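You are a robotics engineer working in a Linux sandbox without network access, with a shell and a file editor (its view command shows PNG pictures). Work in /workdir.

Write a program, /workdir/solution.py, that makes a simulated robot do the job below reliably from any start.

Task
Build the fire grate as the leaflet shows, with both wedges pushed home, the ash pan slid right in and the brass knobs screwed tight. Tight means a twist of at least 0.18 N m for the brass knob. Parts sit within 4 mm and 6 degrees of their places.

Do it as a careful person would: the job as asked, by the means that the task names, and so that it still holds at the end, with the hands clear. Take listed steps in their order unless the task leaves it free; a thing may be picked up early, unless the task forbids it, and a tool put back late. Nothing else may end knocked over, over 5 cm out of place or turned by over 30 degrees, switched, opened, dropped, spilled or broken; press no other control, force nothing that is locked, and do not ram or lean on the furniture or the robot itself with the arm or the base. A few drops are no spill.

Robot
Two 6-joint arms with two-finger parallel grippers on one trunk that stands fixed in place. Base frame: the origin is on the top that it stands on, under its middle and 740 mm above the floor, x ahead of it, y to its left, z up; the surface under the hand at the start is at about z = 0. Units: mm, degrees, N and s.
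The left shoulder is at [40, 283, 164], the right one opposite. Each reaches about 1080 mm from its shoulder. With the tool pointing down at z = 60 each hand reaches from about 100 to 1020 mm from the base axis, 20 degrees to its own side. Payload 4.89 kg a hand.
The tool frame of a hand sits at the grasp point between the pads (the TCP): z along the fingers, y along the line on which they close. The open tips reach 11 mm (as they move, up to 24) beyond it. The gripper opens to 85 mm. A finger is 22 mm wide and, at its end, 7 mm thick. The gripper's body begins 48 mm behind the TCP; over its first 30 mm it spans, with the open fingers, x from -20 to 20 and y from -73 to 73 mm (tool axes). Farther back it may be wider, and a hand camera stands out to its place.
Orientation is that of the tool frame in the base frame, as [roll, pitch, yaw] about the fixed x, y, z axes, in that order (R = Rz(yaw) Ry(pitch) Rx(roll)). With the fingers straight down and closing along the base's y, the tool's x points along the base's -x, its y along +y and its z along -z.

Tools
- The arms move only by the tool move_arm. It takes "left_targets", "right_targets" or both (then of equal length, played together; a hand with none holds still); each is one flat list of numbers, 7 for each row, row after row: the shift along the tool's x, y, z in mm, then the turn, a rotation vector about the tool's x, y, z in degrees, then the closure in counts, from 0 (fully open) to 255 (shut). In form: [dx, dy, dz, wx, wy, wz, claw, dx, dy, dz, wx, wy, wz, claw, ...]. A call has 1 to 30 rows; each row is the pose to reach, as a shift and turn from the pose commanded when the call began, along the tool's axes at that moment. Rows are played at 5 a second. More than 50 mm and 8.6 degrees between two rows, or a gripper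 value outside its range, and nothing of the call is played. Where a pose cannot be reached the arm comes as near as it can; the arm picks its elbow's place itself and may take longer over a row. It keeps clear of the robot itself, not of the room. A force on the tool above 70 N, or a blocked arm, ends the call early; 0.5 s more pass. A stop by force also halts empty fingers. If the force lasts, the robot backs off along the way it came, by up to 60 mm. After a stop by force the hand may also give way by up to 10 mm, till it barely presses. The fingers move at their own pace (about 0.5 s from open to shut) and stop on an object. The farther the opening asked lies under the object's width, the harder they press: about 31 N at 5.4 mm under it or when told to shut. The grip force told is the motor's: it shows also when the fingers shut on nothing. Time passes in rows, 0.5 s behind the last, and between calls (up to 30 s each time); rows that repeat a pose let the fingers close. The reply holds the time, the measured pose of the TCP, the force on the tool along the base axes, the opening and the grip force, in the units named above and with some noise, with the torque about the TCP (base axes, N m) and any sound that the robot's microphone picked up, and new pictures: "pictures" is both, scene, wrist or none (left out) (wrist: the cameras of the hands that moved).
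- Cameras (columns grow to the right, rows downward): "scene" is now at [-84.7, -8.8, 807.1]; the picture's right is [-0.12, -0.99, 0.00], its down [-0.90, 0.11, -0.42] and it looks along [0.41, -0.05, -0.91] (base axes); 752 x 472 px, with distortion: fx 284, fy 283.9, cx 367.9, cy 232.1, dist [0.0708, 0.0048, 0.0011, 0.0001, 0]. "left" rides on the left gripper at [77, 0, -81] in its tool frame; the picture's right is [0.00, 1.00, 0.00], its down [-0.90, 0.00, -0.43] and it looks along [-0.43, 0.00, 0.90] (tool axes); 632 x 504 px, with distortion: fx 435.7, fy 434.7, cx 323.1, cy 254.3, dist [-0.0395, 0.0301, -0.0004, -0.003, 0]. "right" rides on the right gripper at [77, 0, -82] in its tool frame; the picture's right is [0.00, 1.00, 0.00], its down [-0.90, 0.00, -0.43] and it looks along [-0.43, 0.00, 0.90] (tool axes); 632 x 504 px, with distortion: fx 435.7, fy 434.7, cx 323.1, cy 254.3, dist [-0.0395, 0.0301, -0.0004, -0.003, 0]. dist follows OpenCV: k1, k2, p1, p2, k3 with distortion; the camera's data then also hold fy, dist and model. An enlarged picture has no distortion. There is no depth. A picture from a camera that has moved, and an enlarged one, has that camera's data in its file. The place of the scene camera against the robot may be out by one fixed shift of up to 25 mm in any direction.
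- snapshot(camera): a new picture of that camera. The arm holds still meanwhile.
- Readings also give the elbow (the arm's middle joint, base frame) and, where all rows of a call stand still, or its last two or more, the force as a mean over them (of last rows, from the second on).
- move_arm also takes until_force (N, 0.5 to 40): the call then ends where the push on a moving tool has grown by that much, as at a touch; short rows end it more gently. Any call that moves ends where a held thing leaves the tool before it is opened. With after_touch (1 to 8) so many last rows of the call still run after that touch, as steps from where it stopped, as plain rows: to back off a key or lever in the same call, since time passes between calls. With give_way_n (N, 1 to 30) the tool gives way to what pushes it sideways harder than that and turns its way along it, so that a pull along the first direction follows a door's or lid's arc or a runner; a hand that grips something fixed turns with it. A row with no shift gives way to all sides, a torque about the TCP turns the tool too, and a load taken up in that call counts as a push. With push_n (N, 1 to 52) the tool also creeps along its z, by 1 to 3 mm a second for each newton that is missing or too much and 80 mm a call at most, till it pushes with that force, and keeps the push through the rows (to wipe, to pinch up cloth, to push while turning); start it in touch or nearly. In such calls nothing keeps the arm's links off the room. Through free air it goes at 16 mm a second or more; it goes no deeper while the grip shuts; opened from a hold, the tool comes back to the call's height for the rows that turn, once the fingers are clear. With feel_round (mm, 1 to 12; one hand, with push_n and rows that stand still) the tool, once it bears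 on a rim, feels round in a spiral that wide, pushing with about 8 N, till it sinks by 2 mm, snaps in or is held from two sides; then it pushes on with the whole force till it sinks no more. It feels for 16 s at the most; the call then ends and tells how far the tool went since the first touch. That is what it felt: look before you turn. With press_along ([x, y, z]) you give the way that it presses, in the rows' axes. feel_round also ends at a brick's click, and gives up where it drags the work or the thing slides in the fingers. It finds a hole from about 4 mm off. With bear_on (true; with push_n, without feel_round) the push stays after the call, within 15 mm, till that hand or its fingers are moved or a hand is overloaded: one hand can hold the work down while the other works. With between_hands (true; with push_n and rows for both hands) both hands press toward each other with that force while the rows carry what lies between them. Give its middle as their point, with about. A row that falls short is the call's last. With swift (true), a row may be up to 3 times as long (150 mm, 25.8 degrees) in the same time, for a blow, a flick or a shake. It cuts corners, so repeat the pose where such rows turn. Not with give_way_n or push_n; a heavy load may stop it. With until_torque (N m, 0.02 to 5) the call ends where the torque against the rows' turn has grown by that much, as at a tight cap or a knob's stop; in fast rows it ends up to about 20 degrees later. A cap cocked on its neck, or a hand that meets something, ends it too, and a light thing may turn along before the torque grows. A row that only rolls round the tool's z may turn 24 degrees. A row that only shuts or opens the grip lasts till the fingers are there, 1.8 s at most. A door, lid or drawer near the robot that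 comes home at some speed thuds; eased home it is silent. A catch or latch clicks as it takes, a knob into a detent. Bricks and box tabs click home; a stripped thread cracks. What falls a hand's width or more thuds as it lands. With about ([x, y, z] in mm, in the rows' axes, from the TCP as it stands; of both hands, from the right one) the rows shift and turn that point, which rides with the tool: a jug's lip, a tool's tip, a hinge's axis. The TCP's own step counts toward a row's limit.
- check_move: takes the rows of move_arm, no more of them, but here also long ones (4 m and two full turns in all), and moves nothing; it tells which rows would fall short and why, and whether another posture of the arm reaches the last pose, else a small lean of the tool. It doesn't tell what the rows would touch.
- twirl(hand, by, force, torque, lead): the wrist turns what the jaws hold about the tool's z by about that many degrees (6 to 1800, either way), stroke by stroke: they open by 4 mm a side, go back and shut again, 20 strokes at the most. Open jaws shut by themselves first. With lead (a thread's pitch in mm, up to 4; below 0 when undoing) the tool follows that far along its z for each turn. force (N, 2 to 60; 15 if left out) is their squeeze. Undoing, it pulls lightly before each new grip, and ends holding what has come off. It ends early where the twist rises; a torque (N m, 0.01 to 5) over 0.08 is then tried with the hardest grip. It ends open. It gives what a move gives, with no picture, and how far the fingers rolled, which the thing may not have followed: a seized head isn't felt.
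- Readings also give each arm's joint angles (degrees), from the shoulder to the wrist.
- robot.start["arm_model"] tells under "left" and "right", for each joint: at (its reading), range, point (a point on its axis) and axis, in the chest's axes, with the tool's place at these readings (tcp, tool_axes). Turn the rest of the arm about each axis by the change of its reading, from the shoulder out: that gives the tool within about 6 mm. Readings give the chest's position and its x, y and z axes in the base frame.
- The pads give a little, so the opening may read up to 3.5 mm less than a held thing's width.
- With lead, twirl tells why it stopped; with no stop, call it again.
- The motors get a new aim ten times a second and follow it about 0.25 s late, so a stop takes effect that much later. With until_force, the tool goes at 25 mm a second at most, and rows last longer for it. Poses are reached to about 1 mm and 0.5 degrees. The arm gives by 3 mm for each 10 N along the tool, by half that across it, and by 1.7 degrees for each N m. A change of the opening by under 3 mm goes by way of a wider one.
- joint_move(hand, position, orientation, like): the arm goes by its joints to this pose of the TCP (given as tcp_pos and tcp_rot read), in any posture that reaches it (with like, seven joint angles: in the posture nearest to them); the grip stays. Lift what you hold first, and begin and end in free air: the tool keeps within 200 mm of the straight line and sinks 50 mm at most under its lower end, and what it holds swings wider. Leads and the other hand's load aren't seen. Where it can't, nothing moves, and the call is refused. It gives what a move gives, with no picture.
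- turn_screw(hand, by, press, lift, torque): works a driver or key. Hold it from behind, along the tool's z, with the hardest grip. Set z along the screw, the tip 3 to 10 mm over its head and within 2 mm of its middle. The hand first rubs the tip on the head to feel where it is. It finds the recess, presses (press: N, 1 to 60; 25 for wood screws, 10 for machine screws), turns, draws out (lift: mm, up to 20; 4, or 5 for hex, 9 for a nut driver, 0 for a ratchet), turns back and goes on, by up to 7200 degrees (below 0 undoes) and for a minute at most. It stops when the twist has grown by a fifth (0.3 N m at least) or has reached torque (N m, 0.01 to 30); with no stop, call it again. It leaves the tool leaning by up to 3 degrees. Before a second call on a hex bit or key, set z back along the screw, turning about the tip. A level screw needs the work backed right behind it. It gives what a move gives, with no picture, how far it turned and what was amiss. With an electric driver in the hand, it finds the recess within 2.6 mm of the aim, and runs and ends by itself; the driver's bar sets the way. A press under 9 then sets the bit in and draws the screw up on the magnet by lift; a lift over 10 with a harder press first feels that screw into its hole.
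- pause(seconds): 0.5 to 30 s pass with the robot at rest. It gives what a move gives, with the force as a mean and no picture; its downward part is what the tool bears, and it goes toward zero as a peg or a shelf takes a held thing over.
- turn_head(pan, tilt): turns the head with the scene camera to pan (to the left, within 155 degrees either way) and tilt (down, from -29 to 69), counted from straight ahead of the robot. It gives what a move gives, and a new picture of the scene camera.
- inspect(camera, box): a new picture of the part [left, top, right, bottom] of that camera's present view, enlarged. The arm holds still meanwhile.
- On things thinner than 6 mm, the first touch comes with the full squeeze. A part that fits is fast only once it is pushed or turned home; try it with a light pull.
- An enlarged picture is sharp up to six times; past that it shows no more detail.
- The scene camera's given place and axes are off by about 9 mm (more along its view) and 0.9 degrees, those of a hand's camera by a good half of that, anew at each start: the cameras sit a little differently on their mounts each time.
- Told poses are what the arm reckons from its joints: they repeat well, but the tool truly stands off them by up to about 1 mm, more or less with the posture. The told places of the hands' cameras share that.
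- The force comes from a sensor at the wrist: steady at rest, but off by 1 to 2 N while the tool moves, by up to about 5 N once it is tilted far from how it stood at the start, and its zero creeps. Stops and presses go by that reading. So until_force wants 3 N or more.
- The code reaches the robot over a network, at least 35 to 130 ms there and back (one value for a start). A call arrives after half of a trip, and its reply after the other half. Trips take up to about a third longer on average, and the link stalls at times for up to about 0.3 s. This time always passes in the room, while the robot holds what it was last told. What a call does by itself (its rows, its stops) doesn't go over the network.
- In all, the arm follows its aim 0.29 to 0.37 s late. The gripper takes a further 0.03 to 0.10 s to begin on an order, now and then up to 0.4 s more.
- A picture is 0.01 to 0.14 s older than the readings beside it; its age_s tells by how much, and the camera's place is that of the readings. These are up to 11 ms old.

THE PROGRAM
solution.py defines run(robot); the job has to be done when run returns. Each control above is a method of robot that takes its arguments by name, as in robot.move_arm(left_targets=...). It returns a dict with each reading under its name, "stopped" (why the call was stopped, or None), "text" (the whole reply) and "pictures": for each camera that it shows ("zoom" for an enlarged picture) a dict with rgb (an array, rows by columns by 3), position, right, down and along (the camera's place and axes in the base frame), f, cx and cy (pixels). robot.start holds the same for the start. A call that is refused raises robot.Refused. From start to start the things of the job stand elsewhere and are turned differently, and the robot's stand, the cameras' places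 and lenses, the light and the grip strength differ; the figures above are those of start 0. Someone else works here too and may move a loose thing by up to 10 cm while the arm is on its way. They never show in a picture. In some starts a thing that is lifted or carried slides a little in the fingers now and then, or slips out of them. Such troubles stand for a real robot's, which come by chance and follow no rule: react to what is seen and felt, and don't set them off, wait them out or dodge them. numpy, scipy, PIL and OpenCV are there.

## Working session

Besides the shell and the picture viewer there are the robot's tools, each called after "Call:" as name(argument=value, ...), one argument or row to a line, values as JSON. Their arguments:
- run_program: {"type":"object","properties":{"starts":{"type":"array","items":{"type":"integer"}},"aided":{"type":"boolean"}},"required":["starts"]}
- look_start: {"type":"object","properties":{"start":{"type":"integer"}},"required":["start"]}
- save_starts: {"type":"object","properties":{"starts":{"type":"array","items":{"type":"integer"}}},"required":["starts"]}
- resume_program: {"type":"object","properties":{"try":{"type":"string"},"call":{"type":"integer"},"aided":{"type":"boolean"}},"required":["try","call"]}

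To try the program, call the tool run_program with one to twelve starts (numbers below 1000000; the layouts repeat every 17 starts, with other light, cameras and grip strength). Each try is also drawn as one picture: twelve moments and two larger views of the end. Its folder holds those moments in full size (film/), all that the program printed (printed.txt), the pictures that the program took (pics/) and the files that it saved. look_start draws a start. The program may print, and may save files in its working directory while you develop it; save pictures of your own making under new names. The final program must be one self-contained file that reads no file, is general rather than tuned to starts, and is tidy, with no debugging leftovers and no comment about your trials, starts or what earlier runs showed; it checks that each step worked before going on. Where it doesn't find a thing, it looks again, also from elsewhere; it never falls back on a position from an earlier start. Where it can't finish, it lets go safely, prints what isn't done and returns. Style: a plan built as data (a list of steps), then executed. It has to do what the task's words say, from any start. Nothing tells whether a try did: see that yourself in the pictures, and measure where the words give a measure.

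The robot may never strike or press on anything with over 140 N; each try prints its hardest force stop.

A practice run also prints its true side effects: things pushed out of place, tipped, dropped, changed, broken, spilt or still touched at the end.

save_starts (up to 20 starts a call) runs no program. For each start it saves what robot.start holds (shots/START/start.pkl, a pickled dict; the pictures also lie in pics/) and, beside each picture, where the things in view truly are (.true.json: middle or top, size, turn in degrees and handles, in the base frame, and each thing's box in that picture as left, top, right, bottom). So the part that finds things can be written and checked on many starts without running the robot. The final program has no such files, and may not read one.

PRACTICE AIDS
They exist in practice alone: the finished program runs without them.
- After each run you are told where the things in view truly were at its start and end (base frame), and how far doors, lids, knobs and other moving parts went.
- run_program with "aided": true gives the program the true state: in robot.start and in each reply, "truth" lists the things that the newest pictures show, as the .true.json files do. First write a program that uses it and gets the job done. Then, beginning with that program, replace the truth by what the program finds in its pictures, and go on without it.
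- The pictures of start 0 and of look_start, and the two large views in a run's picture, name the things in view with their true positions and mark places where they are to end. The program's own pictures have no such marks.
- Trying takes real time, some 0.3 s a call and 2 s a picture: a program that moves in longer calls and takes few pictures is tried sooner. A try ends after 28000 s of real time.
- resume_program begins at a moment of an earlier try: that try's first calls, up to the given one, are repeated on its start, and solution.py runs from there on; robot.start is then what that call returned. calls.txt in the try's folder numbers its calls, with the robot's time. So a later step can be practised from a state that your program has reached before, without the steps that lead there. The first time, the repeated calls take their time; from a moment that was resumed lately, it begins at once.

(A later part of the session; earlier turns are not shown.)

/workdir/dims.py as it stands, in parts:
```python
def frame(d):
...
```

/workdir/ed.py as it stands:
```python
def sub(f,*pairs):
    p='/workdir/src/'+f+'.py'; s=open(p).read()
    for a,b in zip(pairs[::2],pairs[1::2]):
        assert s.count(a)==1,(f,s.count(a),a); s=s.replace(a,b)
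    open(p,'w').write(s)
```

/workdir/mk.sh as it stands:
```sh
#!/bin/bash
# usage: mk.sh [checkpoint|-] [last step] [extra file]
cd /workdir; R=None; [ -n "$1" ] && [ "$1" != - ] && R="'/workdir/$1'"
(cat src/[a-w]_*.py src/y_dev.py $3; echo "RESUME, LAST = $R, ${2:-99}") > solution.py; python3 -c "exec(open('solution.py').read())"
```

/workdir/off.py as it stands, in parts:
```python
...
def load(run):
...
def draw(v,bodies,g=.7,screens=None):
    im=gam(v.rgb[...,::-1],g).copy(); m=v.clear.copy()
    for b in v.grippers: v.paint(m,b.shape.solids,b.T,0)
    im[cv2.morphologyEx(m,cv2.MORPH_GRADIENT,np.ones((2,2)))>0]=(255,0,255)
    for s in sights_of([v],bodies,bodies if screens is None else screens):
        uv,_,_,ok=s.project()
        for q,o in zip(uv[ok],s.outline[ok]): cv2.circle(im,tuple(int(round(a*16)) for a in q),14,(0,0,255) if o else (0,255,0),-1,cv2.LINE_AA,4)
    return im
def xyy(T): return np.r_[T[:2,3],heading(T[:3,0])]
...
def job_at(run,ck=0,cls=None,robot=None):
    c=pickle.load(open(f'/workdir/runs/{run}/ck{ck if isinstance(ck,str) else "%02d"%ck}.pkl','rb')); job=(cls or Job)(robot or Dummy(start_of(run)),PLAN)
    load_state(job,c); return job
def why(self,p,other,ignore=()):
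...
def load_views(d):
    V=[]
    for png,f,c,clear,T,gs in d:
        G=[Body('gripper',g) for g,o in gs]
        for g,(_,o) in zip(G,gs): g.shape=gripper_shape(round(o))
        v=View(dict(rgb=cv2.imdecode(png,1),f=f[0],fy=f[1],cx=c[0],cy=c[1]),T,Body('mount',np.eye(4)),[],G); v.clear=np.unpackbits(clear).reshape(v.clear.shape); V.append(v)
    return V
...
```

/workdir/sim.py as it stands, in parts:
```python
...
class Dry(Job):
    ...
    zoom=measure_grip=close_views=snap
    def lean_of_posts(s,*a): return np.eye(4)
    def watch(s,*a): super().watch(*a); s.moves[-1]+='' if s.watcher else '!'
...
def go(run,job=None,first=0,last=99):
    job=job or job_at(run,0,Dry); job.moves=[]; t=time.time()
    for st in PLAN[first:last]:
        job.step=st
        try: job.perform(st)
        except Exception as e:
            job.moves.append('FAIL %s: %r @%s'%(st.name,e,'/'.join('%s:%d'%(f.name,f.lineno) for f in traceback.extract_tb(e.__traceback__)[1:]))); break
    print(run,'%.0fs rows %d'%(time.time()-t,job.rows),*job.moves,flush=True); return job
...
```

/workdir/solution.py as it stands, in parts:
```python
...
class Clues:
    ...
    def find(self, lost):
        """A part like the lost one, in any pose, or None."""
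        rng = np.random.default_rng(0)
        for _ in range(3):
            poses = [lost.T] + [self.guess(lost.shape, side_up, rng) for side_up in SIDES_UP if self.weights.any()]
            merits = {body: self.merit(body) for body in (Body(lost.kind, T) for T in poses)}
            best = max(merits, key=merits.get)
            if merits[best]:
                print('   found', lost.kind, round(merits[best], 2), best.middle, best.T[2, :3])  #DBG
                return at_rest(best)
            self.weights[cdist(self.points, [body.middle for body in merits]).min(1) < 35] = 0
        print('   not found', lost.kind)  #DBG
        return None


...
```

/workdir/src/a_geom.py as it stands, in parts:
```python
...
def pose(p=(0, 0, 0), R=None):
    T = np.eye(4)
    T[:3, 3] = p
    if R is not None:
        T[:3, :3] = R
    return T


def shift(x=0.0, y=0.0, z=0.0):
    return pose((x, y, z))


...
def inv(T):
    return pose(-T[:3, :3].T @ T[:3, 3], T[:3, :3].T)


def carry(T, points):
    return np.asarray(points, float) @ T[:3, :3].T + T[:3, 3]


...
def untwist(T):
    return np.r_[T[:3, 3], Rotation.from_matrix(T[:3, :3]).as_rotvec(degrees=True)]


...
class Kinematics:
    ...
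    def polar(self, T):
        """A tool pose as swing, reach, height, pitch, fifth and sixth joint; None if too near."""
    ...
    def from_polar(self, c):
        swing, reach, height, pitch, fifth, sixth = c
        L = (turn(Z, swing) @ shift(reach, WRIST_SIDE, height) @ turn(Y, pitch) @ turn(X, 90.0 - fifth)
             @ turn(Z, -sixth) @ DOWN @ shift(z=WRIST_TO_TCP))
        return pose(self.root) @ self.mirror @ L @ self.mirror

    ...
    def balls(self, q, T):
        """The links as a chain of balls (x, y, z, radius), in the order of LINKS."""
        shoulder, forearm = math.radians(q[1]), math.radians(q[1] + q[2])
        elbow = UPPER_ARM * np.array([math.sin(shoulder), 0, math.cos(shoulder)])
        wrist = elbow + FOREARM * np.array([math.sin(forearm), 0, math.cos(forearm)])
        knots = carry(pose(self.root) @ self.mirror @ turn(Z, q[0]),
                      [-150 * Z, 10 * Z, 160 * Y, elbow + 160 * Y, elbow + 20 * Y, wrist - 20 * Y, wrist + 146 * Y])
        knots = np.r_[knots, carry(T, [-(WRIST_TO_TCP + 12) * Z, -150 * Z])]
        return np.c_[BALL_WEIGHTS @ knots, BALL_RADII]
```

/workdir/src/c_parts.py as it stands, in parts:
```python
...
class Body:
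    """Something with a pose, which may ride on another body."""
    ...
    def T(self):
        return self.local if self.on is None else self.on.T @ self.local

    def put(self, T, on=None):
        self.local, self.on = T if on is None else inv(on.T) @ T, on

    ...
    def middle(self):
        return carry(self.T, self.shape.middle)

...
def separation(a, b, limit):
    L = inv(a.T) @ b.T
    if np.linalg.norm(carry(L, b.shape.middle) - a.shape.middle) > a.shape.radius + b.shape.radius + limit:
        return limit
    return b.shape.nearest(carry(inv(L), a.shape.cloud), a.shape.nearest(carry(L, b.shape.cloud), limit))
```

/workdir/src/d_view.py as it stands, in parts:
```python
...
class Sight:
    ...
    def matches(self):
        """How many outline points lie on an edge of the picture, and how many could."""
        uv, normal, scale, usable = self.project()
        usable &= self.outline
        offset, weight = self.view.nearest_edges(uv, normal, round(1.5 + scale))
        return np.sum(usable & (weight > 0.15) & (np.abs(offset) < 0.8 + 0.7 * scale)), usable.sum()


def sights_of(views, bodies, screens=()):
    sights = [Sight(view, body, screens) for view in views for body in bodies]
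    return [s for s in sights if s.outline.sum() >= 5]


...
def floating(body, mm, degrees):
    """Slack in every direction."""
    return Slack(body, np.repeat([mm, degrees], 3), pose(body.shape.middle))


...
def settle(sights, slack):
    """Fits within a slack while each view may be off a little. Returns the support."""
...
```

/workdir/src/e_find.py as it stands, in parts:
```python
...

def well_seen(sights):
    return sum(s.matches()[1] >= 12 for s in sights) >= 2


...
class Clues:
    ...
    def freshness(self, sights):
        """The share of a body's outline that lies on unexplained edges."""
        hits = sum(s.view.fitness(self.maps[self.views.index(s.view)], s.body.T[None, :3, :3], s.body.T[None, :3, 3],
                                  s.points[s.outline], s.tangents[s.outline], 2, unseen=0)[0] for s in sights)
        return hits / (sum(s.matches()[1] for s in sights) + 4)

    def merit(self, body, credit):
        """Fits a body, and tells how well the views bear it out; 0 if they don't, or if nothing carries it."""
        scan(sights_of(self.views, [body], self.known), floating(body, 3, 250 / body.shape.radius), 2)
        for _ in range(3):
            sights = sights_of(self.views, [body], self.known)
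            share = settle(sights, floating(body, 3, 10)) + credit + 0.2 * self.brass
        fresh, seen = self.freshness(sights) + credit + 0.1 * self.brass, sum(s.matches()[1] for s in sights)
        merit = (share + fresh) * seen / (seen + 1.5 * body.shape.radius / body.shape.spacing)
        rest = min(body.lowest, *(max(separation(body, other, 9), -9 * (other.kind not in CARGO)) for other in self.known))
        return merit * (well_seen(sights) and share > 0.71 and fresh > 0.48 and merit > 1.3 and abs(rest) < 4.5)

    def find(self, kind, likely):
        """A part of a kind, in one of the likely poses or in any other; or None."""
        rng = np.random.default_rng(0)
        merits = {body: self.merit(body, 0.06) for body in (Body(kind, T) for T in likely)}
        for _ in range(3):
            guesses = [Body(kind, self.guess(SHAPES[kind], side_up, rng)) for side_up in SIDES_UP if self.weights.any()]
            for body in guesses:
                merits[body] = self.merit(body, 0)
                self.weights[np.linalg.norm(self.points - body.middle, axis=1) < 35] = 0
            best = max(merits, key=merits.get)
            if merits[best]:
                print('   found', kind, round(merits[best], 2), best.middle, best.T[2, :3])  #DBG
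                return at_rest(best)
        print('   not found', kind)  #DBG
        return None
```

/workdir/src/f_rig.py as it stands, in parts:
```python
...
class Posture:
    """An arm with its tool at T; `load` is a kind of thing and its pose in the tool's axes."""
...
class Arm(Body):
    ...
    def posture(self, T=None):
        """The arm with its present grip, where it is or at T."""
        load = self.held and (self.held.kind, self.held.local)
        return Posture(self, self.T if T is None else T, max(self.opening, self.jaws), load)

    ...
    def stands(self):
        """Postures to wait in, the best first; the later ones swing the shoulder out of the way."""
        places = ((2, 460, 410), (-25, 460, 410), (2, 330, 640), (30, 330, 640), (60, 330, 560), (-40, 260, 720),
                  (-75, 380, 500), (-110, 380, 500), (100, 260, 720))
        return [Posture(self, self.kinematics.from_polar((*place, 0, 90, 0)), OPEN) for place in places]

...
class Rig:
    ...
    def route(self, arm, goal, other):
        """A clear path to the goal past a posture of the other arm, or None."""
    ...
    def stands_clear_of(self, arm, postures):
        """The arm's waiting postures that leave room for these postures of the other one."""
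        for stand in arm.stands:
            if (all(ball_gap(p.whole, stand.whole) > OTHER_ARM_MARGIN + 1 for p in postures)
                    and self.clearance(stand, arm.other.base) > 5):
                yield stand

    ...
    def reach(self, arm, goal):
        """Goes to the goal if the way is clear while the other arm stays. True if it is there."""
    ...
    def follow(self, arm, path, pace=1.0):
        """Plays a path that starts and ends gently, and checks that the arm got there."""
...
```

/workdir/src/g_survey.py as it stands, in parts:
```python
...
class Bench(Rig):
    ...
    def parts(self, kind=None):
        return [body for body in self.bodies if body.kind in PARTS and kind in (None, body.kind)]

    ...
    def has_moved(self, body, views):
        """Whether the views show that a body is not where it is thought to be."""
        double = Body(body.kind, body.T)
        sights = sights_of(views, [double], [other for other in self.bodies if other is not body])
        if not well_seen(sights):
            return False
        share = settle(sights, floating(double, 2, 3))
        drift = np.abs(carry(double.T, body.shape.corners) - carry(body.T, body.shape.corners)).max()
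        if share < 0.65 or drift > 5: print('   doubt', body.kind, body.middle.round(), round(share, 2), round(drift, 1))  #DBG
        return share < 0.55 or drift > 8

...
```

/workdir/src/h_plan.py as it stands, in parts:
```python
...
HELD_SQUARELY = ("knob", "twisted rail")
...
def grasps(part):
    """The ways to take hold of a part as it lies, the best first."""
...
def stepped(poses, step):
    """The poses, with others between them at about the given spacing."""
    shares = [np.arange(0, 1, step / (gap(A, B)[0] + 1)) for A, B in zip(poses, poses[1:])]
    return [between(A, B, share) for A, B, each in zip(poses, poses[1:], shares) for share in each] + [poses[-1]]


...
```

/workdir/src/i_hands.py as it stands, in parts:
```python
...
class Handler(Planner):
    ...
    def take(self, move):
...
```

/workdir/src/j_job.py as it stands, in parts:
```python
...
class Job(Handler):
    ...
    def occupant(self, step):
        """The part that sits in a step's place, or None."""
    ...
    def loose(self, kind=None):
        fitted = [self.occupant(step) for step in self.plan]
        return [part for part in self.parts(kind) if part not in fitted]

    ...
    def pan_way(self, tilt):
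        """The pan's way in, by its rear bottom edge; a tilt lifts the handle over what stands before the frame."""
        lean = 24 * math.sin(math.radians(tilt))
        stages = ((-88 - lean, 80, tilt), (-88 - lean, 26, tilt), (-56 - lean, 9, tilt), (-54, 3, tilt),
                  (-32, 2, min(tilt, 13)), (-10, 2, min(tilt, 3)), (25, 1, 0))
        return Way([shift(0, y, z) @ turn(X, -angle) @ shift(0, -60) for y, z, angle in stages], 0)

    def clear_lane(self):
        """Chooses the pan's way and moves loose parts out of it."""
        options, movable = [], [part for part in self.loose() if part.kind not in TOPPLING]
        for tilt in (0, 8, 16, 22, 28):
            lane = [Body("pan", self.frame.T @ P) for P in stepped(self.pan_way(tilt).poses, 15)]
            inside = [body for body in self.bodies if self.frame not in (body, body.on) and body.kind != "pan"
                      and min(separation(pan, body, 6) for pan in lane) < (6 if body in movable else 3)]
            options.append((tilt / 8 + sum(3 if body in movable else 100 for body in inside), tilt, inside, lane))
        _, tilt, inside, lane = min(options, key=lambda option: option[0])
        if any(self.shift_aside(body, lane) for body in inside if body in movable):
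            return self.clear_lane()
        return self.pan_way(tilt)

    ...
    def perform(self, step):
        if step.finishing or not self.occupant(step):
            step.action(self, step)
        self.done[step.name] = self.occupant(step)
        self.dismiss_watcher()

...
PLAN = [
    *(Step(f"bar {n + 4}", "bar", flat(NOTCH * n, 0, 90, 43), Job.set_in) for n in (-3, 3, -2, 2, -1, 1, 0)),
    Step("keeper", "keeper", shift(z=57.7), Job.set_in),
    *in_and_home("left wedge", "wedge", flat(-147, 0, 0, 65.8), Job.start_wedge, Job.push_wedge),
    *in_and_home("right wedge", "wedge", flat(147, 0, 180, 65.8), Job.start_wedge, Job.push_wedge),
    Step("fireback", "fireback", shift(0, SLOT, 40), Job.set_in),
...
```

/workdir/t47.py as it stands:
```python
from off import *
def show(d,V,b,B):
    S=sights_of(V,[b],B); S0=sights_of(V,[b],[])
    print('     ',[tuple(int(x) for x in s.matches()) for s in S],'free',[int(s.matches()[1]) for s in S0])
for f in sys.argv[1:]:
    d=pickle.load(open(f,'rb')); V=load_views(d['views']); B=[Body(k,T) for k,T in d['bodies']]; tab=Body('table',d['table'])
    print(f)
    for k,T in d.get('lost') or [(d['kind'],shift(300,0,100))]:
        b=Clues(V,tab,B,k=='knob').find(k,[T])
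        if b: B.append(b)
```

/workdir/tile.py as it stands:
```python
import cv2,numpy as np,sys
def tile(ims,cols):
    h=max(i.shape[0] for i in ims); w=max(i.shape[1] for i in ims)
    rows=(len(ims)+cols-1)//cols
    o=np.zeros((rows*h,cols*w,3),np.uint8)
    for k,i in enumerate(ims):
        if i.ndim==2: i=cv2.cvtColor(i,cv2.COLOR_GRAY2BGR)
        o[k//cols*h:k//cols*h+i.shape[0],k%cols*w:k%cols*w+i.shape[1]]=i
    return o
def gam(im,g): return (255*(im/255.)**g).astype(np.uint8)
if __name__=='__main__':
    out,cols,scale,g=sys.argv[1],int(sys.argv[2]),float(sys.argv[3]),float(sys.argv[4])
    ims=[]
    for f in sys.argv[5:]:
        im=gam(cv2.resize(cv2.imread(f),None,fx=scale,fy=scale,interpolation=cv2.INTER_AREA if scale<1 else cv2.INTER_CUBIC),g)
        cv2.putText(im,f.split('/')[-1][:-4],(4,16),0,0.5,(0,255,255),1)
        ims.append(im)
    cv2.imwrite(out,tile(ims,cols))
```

```bash
cd /workdir && sed -i "s/^    def lean_of_posts(s,\*a): return np.eye(4)/&\n    def line_up(s,*a):\n        import io,contextlib\n        with contextlib.redirect_stdout(io.StringIO()): return super().line_up(*a)/" sim.py && python3 - <<'E'
from off import *
d=pickle.load(open('runs/015_start3/search0568.pkl','rb')); V=load_views(d['views']); B=[Body(k,T) for k,T in d['bodies']]
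F=[b for b in B if b.kind=='frame'][0]
b=Body(*d['lost'][0]); print(untwist(inv(F.T@PLAN[12].goal)@b.T))
ims=[cv2.resize(draw(v,[b],screens=B),(500,400)) for v in V]; cv2.imwrite('v/a.png',np.vstack([np.hstack(ims[:3]),np.hstack((ims[3:]+ims)[:3])]))
S=sights_of(V,[b],B); print([s.matches() for s in S]); print(settle(S,floating(b,2,3)),untwist(inv(F.T@PLAN[12].goal)@b.T))
E
cat > t48.py <<'E'
from sim import *
from collections import Counter
run=sys.argv[1]; job=go(run,None,0,13); job.step=PLAN[13]
pan=job.parts('pan')[0]; print('frame',xyy(job.frame.T),'pan',xyy(pan.T))
way=job.clear_lane(); print('tilt',untwist(way.poses[0])[3],job.moves[13:])
for g in grasps(pan):
  for a in job.arms:
    tool=pan.T@g.take
    t=min((why(job,Posture(a,tool@shift(z=-b),g.width+9),a.other.base,[pan]) for b in (0,25,75)),key=lambda s:-99 if s=='reach' else float(s.split(':')[1]))
    print(a.hand[0],g.take[:3,2].round(1),g.take[0,1].round(),t,'|',*[why(job,Posture(a,job.frame.T@P@g.hold,g.width),a.other.base,[pan]) for P in way.poses[::2]])
E
python3 t48.py 015_start0 > v/a.txt & python3 t48.py 015_start4 > v/b.txt; wait; grep -v 'reach |' v/a.txt v/b.txt | cut -c9-
```

```text
[-0.4 -0.1  0.3  0.1  0.   0.1]
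[(np.int64(62), np.int64(79)), (np.int64(6), np.int64(18)), (np.int64(6), np.int64(19)), (np.int64(13), np.int64(27)), (np.int64(18), np.int64(26)), (np.int64(14), np.int64(16))]
0.6844919786096256 [ 1.3  2.4 -1.1  0.3 -2.3 -1.8]
015_start0 30s rows 1484 baL2 baL2 baL2 baL2 baL3 baL5 baL6 keR3 weR3 weR1 weR3 weL1 fiR1
frame [365.7  13.5  88.2] pan [568.  338.1  18.3]
tilt 0.0 []
l [ 0.  0. -1.] -1.0 leaflet1:12 | leaflet1:-20 leaflet1:-34 leaflet1:-16 bar13:5
r [ 0.  0. -1.] -1.0 leaflet1:12 | leaflet1:-20 leaflet1:-34 leaflet1:-16 bar13:5
l [ 0.  0. -1.] 1.0 mast0:30 | leaflet1:1 leaflet1:-6 leaflet1:9 bar13:5
r [ 0.  0. -1.] 1.0 link-leaflet1:15 | leaflet1:1 leaflet1:-6 leaflet1:9 bar13:5
l [ 0.   0.3 -1. ] -1.0 leaflet1:-14 | leaflet1:-24 leaflet1:-45 leaflet1:-49 leaflet1:-0
r [ 0.   0.3 -1. ] -1.0 leaflet1:-14 | leaflet1:-24 leaflet1:-45 leaflet1:-49 leaflet1:-0
l [ 0.   0.3 -1. ] 1.0 link-leaflet1:13 | leaflet1:-14 leaflet1:-21 leaflet1:-4 bar18:21
r [ 0.   0.3 -1. ] 1.0 link-leaflet1:-2 | leaflet1:-14 leaflet1:-21 leaflet1:-4 bar18:21
l [-0.  -0.3 -1. ] -1.0 mast0:30 | leaflet1:1 leaflet1:-6 leaflet1:11 bar13:-9
l [-0.  -0.3 -1. ] 1.0 mast0:30 | leaflet1:1 leaflet1:-6 bar18:5 bar13:-9
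l [ 0.   0.5 -0.9] -1.0 leaflet1:-40 | link-leaflet1:-37 leaflet1:-48 leaflet1:-56 leaflet1:-27
r [ 0.   0.5 -0.9] -1.0 leaflet1:-40 | link-leaflet1:-37 leaflet1:-48 leaflet1:-56 leaflet1:-27
l [ 0.   0.5 -0.9] 1.0 link-leaflet1:-22 | link-leaflet1:-37 leaflet1:-47 leaflet1:-30 leaflet1:19
r [ 0.   0.5 -0.9] 1.0 link-leaflet1:-23 | link-leaflet1:-37 leaflet1:-47 leaflet1:-30 leaflet1:19
l [-0.  -0.5 -0.9] -1.0 wall:-4 | leaflet1:2 leaflet1:-5 bar18:-6 bar13:-21
l [-0.  -0.5 -0.9] 1.0 wall:-4 | leaflet1:2 bar18:-11 bar18:-6 bar13:-21
l [ 0.   0.7 -0.7] -1.0 leaflet1:-55 | link-leaflet1:-51 link-leaflet1:-52 link-leaflet1:-54 link-leaflet1:-49
r [ 0.   0.7 -0.7] -1.0 leaflet1:-55 | link-leaflet1:-51 link-leaflet1:-52 link-leaflet1:-54 link-leaflet1:-49
l [ 0.   0.7 -0.7] 1.0 link-leaflet1:-48 | link-leaflet1:-51 leaflet1:-52 leaflet1:-54 link-leaflet1:-49
r [ 0.   0.7 -0.7] 1.0 link-leaflet1:-51 | link-leaflet1:-51 leaflet1:-52 leaflet1:-54 link-leaflet1:-49
l [-0.  -0.7 -0.7] -1.0 wall:-47 | leaflet1:4 link-fireback4:-22 link-fireback4:-46 link-fireback4:-34
l [-0.  -0.7 -0.7] 1.0 wall:-47 | leaflet1:4 link-fireback4:-22 link-fireback4:-46 link-fireback4:-34
015_start4 40s rows 1615 baR2 baL2 baL2 baL2 baL2 baL10 baR13 keR3 weR1 weR2 weL7 weL1 fiR1
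frame [322.5 -64.    9. ] pan [500.3 303.  129.3]
tilt -16.0 []
l [ 0.  0. -1.] -1.0 wall:2 | mast0:30 mast0:30 mast0:30 bar17:5
l [ 0.  0. -1.] 1.0 wall:2 | mast0:30 mast0:30 mast0:30 bar12:5
l [ 0.   0.3 -1. ] -1.0 wall:-43 | mast0:30 mast0:30 mast0:30 bar15:21
l [ 0.   0.3 -1. ] 1.0 wall:-43 | mast0:30 mast0:30 mast0:30 bar15:21
l [-0.  -0.3 -1. ] -1.0 mast0:30 | mast0:30 bar12:25 bar15:20 bar17:-9
r [-0.  -0.3 -1. ] -1.0 joint5:14 | wrist:28 bar12:25 bar15:20 bar17:-9
l [-0.  -0.3 -1. ] 1.0 mast0:30 | mast0:30 bar12:14 keeper9:16 bar12:-9
r [-0.  -0.3 -1. ] 1.0 mast0:30 | mast0:30 bar12:14 keeper9:16 bar12:-9
l [ 0.   0.5 -0.9] -1.0 wall:-88 | mast0:30 mast0:30 mast0:30 bar12:28
l [ 0.   0.5 -0.9] 1.0 wall:-88 | mast0:30 mast0:30 mast0:30 bar12:28
l [-0.  -0.5 -0.9] -1.0 mast0:30 | mast0:30 link-fireback4:-11 link-fireback4:-11 bar17:-21
r [-0.  -0.5 -0.9] -1.0 joint5:13 | wrist:2 wrist:2 wrist:8 bar17:-21
l [-0.  -0.5 -0.9] 1.0 mast0:30 | mast0:30 link-fireback4:-11 link-fireback4:-11 bar12:-21
r [-0.  -0.5 -0.9] 1.0 mast0:30 | wrist:29 bar15:-4 bar15:-7 bar12:-21
l [ 0.   0.7 -0.7] -1.0 wall:-131 | reach mast0:30 mast0:30 knob19:24
l [ 0.   0.7 -0.7] 1.0 wall:-131 | reach mast0:30 mast0:30 knob19:24
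l [-0.  -0.7 -0.7] -1.0 mast0:30 | link-fireback4:-11 link-fireback4:-47 link-fireback4:-51 link-fireback4:-21
r [-0.  -0.7 -0.7] -1.0 joint5:7 | wrist:-18 wrist:-16 bar17:-13 bar17:-19
l [-0.  -0.7 -0.7] 1.0 mast0:30 | link-fireback4:-11 link-fireback4:-47 link-fireback4:-51 link-fireback4:-21
r [-0.  -0.7 -0.7] 1.0 link-fireback4:10 | bar12:10 bar15:-16 bar12:-13 bar12:-19
```

View /workdir/v/a.png

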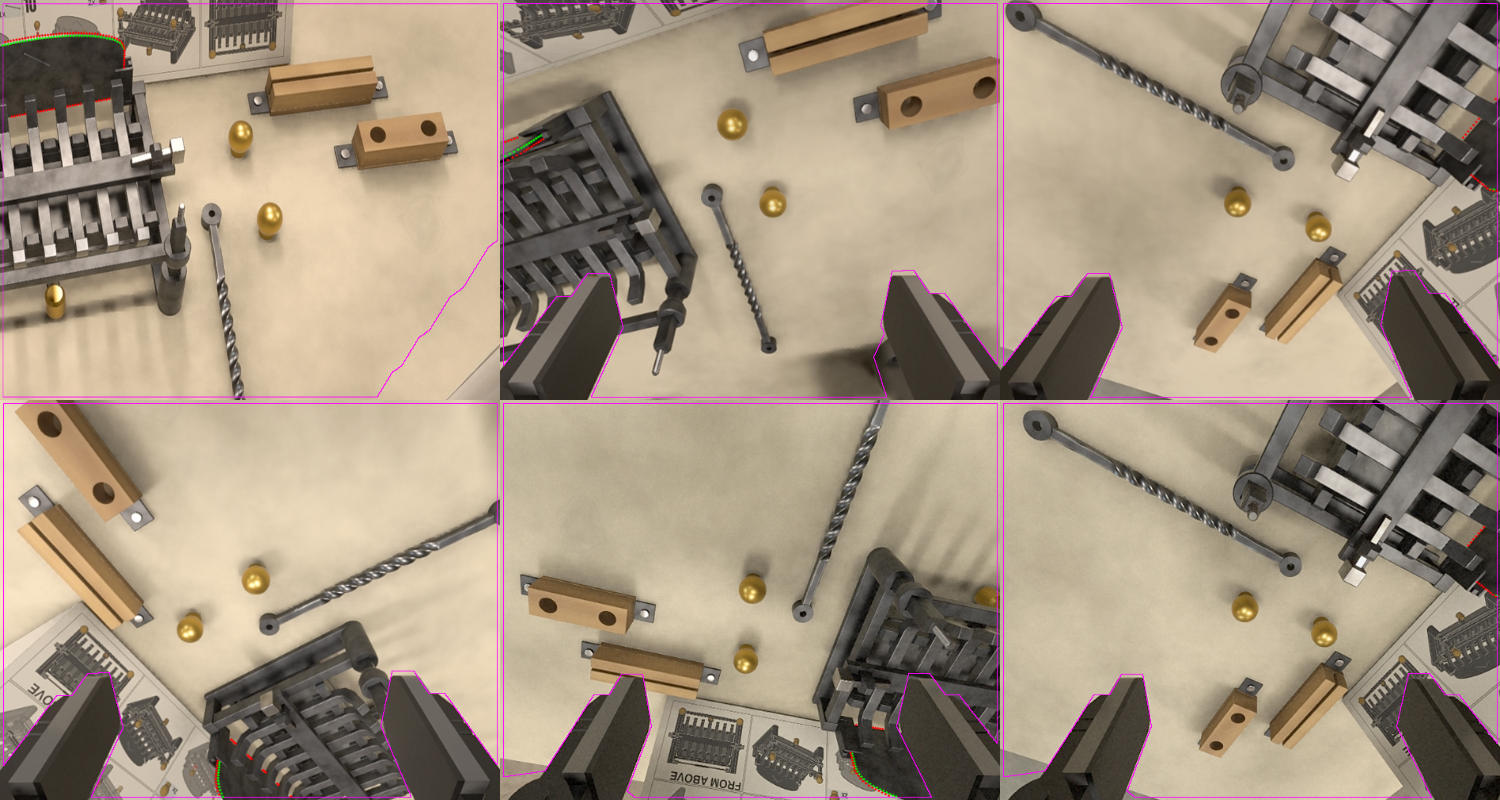

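```bash
cd /workdir && cat > t49.py <<'E'
from off import *
import json
job=job_at('015_start0',12); print(xyy(job.leaflet.T),xyy(job.frame.T))
fixed=[b for b in job.bodies if job.frame in (b,b.on)]
for tilt in (16,22,28,34,40):
    lane=[Body('pan',job.frame.T@P) for P in stepped(job.pan_way(tilt).poses,15)]
    print(tilt,[round(separation(p,job.leaflet,20)) for p in lane],[round(min(separation(p,b,20) for b in fixed)) for p in lane])
for s in range(17):
    T=json.load(open(glob.glob(f'shots/{s}/pics/*scene*.true.json')[0])); T=T if isinstance(T,list) else T.get('things')
    print(s,[(t.get('middle') or t.get('top'),t.get('turn')) for t in T if 'frame' in t['name']],end='; ')
for r in ('010_start1','010_start2','010_start3','010_start5','010_start10','015_start4','015_start14'):
    j=job_at(r,0); print(r,xyy(j.leaflet.T),xyy(j.frame.T),j.wall.round())
E
python3 t49.py; ls runs/015_start0/pics | sed -n '5,14p' | tr '\n' ' '
```

```text
[553.5 -55.5  -0.3] [365.4  13.7  88.3]
16 [3, -4, -11, -19, -24, -16, -8, -4, 1, 9, 13, 14, 12, 20, 20, 20] [11, 6, 3, 3, 3, 3, 3, 3, 3, 3, 3, 3, 3, 3, 3, 3]
22 [14, 7, 0, -8, -12, -5, 3, 7, 14, 13, 13, 14, 12, 20, 20, 20] [11, 6, 4, 3, 2, 3, 3, 3, 3, 3, 3, 3, 3, 3, 3, 3]
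28 [20, 19, 12, 5, 0, 8, 16, 19, 20, 20, 18, 13, 14, 12, 20, 20, 20] [12, 7, 4, 3, 3, 3, 3, 3, 3, 3, 3, 3, 3, 3, 3, 3, 3]
34 [20, 20, 20, 18, 13, 20, 20, 20, 20, 20, 20, 13, 14, 12, 20, 20, 20] [12, 7, 5, 3, 2, 3, 3, 3, 3, 3, 2, 3, 3, 3, 3, 3, 3]
40 [20, 20, 20, 20, 20, 20, 20, 20, 20, 20, 20, 13, 14, 12, 20, 20, 20] [12, 7, 5, 3, 3, 3, 3, 3, 3, 3, 2, 3, 3, 3, 3, 3, 3]
0 [(None, None)]; 1 [(None, None)]; 2 [(None, None)]; 3 [(None, None)]; 4 [(None, None)]; 5 [(None, None)]; 6 [(None, None)]; 7 [(None, None)]; 8 [(None, None)]; 9 [(None, None)]; 10 [(None, None)]; 11 [(None, None)]; 12 [(None, None)]; 13 [(None, None)]; 14 [(None, None)]; 15 [(None, None)]; 16 [(None, None)]; 010_start1 [504.4 -52.7   0.2] [ 359.4   18.8 -100.4] 597.0
010_start2 [554.7  -3.3   0.2] [400.7  58.7 -88.9] 649.0
010_start3 [ 557.6 -124.3    0.4] [414.6 -26.6 -87.2] 548.0
010_start5 [509.9 -20.8   0.5] [369.5  57.7 -88.9] 650.0
010_start10 [554.4 -24.2   1.3] [405.1  70.9 -90.8] 648.0
015_start4 [ 556.  -115.6    0. ] [322.5 -64.    9. ] 547.0
015_start14 [557.1 -11.   -1.5] [422.9  50.  -87.2] 650.0
000_scene.json 000_scene.png 003_zoom.json 003_zoom.png 006_left.json 006_left.png 008_left.json 008_left.png 011_left.json 011_left.png 
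```

```bash
cd /workdir && python3 - <<'E'
import json,glob,cv2,numpy as np
for s in range(17):
    T=json.load(open(glob.glob(f'shots/{s}/pics/*scene*.true.json')[0])); T=T if isinstance(T,list) else T.get('things')
    t=[t for t in T if 'frame' in t['name']][0]
    print(s,[v for k,v in t.items() if k not in('name','box') and 'size' not in k][:2],end='; ')
a=[cv2.resize(cv2.imread(glob.glob(f'shots/{s}/pics/*scene.png')[0])[30:330,180:560],None,fx=2,fy=2,interpolation=cv2.INTER_CUBIC) for s in (0,13)]
cv2.imwrite('v/a.png',np.hstack(a))
E
```

```text
0 [[371.0, 14.0, 44.0], 89.0]; 1 [[354.0, 19.0, 44.0], -101.0]; 2 [[395.0, 59.0, 44.0], -89.0]; 3 [[409.0, -27.0, 44.0], -87.0]; 4 [[323.0, -69.0, 44.0], 9.0]; 5 [[364.0, 57.0, 44.0], -89.0]; 6 [[300.0, 67.0, 44.0], -3.0]; 7 [[407.0, -47.0, 44.0], -96.0]; 8 [[380.0, 52.0, 44.0], -84.0]; 9 [[378.0, 42.0, 44.0], -90.0]; 10 [[400.0, 72.0, 44.0], -91.0]; 11 [[370.0, -49.0, 44.0], -90.0]; 12 [[367.0, 32.0, 44.0], -89.0]; 13 [[334.0, 83.0, 44.0], 89.0]; 14 [[418.0, 50.0, 44.0], -87.0]; 15 [[406.0, 46.0, 44.0], -87.0]; 16 [[399.0, 68.0, 44.0], -93.0]; 
```

View /workdir/v/a.png

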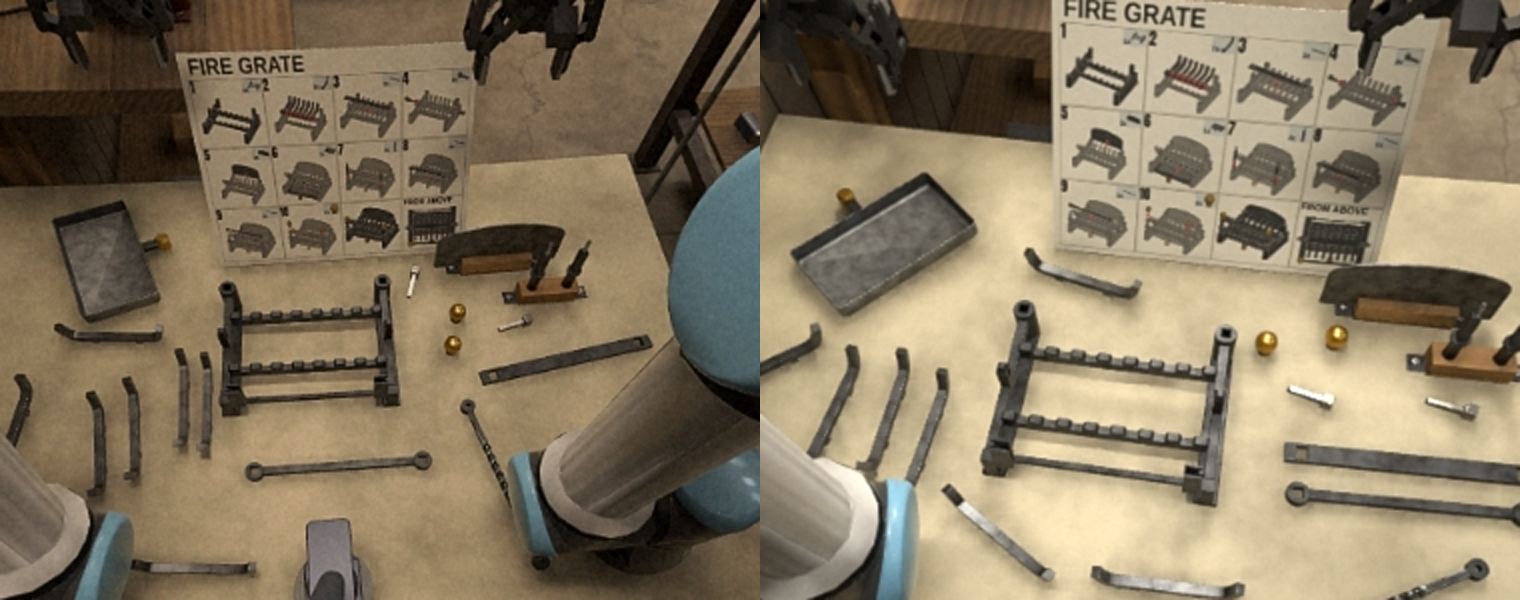

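```bash
cd /workdir && python3 - <<'E'
from ed import sub
sub('a_geom','wrist - 20 * Y','wrist - 13 * Y')
sub('j_job','(0, 8, 16, 22, 28)','(0, 8, 16, 22, 28, 34, 40)','(6 if body in movable else 3)','(6 if body in movable else 4)')
sub('e_find','''    def merit(self, body, credit):
        """Fits a body, and tells how well the views bear it out; 0 if they don't, or if nothing carries it."""
''','''    def merit(self, body, likely=False):
        """Fits a body, and tells how well the views bear it out; 0 if they don't, or if nothing carries it."""
        before = body.T
''',''' + credit + 0.2 * self.brass
        fresh, seen = self.freshness(sights) + credit + 0.1 * self.brass, sum(s.matches()[1] for s in sights)
''',''' + 0.2 * self.brass
        fresh, seen = self.freshness(sights) + 0.1 * self.brass, sum(s.matches()[1] for s in sights)
        if likely and drift(body, before) < 8:
            share, fresh = share + 0.08, fresh + 0.2
''','self.merit(body, 0.06)','self.merit(body, likely=True)','self.merit(body, 0)','self.merit(body)',
'def well_seen(','''def drift(body, T):
    """How far any corner of a body is from where it would be in another pose."""
    return np.abs(carry(body.T - T, body.shape.corners)).max()


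def well_seen(''')
sub('g_survey','''        if not well_seen(sights):
''','''        if not well_seen(sights) or sum(s.matches()[1] for s in sights) < 5 * body.shape.radius / body.shape.spacing:
''','''        drift = np.abs(carry(double.T, body.shape.corners) - carry(body.T, body.shape.corners)).max()
''','','''drift > 5: print('   doubt', body.kind, body.middle.round(), round(share, 2), round(drift, 1))''','''drift(double, body.T) > 5: print('   doubt', body.kind, body.middle.round(), round(share, 2), round(drift(double, body.T), 1))''',
'return share < 0.55 or drift > 8','return share < (0.45 if body.on is self.frame else 0.55) or drift(double, body.T) > 8')
E
cat > t50.py <<'E'
from sim import *
job=go('010_start1',None,0,8); job.step=PLAN[8]
def travel(arm,goal,later=()):
    print('from',arm.T[:3,3],why(job,arm.posture(),arm.other.posture().whole),'other',arm.other.T[:3,3],'goal',goal[:3,3],why(job,arm.posture(goal),arm.other.base))
    for s in job.stands_clear_of(arm.other,[arm.posture(goal),*later]): print(bool(job.route(arm,goal,s)),why(job,arm.posture(),s.whole),bool(job.route(arm.other,s.gripper.T,arm.posture())))
    sys.exit()
job.travel=travel; job.perform(PLAN[8])
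E
python3 t50.py & python3 sim.py 015_start0 015_start4; wait;  python3 t47.py runs/015_start3/search0{581,647}.pkl
```

```text
015_start0 30s rows 2788 baL2 baL2 baL2 baL2 baL3 baL5 baL6 keR3 weR3 weR1 weR3 weL1 fiR1 paL1 poR1 poR1 plR3 twL7 knR1 knR1 knR1 knL1
010_start1 35s rows 971 baL3 baL3 baL2 baL3 baL3 baR3 baL6 keR4
from [367.4  62.8 155. ] mast0:30 other [345.3 484.5 642. ] goal [ 323.6 -295.5  102.6] mast0:30
True other:12 True
True mast0:30 True
True mast0:30 True
True mast0:30 True
015_start4 76s rows 2391 baR2 baL2 baL2 baL2 baL2 baL10 baL10 keR3 weR1 weR2 weR4 weR3 weL1 fiR1 paL2 poR1 poR1 plL5 twL12 FAIL twisted rail: Trouble('there is no clear way for the left arm') @perform:312/set_in:198/lower:152/fetch:144/<genexpr>:144/shift_aside:141/put_down:103/travel:185
runs/015_start3/search0581.pkl
   found fireback 1.33 [507.7 -21.8  85.7] [-0.  0.  1.]
runs/015_start3/search0647.pkl
   not found fireback
```

```bash
cd /workdir && cat >> sim.py <<'E'
def upto(run,n):
    """A dry job with the first n steps done by magic."""
    job=job_at(run,0,Dry); job.moves=[]
    for st in PLAN[:n]:
        if not job.occupant(st): job.loose(st.kind)[0].put(job.frame.T@st.goal,job.frame)
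        job.done[st.name]=job.occupant(st)
    return job
def spy(job):
    def travel(arm,goal,later=()):
        try: Job.travel(job,arm,goal,later)
        except Trouble:
            print('from',arm.T[:3,3],why(job,arm.posture(),arm.other.posture().whole),'other',arm.other.T[:3,3],'goal',goal[:3,3],why(job,arm.posture(goal),arm.other.base),arm.kinematics.polar(arm.T),arm.kinematics.polar(goal))
            for s in job.stands_clear_of(arm.other,[arm.posture(goal),*later]): print(arm.other.stands.index(s),bool(job.route(arm,goal,s)),why(job,arm.posture(),s.whole),bool(job.route(arm.other,s.gripper.T,arm.posture())))
            raise
    job.travel=travel; return job
E
cat > t50.py <<'E'
from sim import *
job=spy(upto('015_start4',18)); r=job.loose('twisted rail')[0]; print(xyy(r.T))
a=job.arms[1]
for g in grasps(r):
    if g.hold[0,3]*r.T[1,0]>60 and abs(g.take[0,2])<.6: print(g.hold[0,3].round(),g.take[0,2].round(1),*[why(job,Posture(a,r.T@g.take@shift(z=-b),g.width+9),a.other.base,[r]) for b in (0,75)],end=' | ')
go('',job,18,19)
E
python3 t50.py -v
```

```text
[ 185.  -383.5   95. ]
73.0 0.0 reach own:-67 | 73.0 0.0 reach own:-66 | 95.0 0.0 reach own:-48 | 95.0 0.0 reach own:-48 | 67.0 0.3 reach reach | 67.0 0.3 reach reach | 79.0 -0.3 reach own:3 | 79.0 -0.3 reach own:3 | 67.0 0.5 reach own:-88 | 67.0 0.5 reach own:-87 | 79.0 -0.5 joint2:-4 post6:12 | 79.0 -0.5 joint2:-4 post6:12 | 89.0 0.3 reach reach | 89.0 0.3 reach reach | 101.0 -0.3 reach own:21 | 101.0 -0.3 reach own:21 | 89.0 0.5 reach own:-86 | 89.0 0.5 reach own:-85 | 101.0 -0.5 link-post6:0 post6:5 | 101.0 -0.5 link-post6:0 post6:5 |    move twisted rail [ 185. -384.    0.] left at [78.5  0.  28.3] z [-0.5  0.  -0.9] open 30.2 cost 11.7
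from [ 176.7 -290.3   84.3] other:17 other [ 278.8 -139.1  561.8] goal [435.5 195.5  83.3] fireback4:15 [ 66.9 584.  130.1 -28.8  81.1 164.2] [  0.6 462.5 129.1  22.   69.1  41.5]
0 False other:-38 False
1 False other:-81 False
2 False other:-38 False
3 False other:17 True
4 False other:17 True
5 False other:-80 False
6 False other:-46 False
7 False other:17 False
8 False other:17 True
 78s rows 65 twL12 FAIL twisted rail: Trouble('there is no clear way for the left arm') @perform:312/set_in:198/lower:152/fetch:144/<genexpr>:144/shift_aside:141/put_down:103/travel:53/travel:185
```

```bash
cd /workdir && python3 - <<'E'
from ed import sub
sub('f_rig','''        for stand in self.stands_clear_of(arm.other, [arm.posture(goal), *later]):
            path = self.route(arm, goal, stand)
            if path and self.reach(arm.other, stand.gripper.T):
                return self.follow(arm, path)
''','''        for _ in range(3):
            for stand in self.stands_clear_of(arm.other, [arm.posture(goal), *later]):
                path = self.route(arm, goal, stand)
                if path and self.reach(arm.other, stand.gripper.T):
                    return self.follow(arm, path)
            here, home = (arm.kinematics.polar(T) for T in (arm.aim, arm.stands[0].gripper.T))
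            stops = [here + (home - here) * share * (1, 1, rise, 1, 1, 0) for share in (0.6, 0.3, 1) for rise in (1, 0.3)]
            if not any(self.reach(arm, arm.kinematics.from_polar(stop)) for stop in stops):
                break
''')
sub('h_plan','ROLLS = {"bar": (0, -10, 10, -20, 20)}','ROLLS = {"bar": (0, -10, 10, -20, 20), **dict.fromkeys(("keeper", "wedge", "plain rail", "twisted rail"), (0, -15, 15, -28, 28))}',
'''(pitch == 0 or part.kind not in HELD_SQUARELY)
''','''(roll == 0 or part.kind == "bar")
            steady &= pitch == 0 or part.kind not in HELD_SQUARELY
''')
E
cat > t50.py <<'E'
from sim import *
job=spy(upto('015_start4',18))
go('',job,18,19)
E
python3 t50.py -v; ./mk.sh
```

```text
   move twisted rail [ 185. -384.    0.] right at [35.2  0.  32.6] z [-0.5  0.3 -0.8] open 33 cost 11.1
   move twisted rail [ 380. -280.    0.] right at [ 0.   0.  26.1] z [ 0.  0. -1.] open 33 cost 1.4
from [ 380.  -280.    86.1] plain rail10:8 other [515.1 269.3 331.7] goal [ 337.6 -159.8  195.1] post6:22 [  1.1 322.6 164.3  -0.   90.   91.1] [ 22.5 356.2 273.3  -0.   90.   13.6]
0 False plain rail10:8 True
2 False plain rail10:8 True
3 False plain rail10:8 True
 25s rows 125 twR11 twR1 FAIL twisted rail: Trouble('there is no clear way for the right arm') @perform:312/set_in:198/lower:152/fetch:140/travel:53/travel:190
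```

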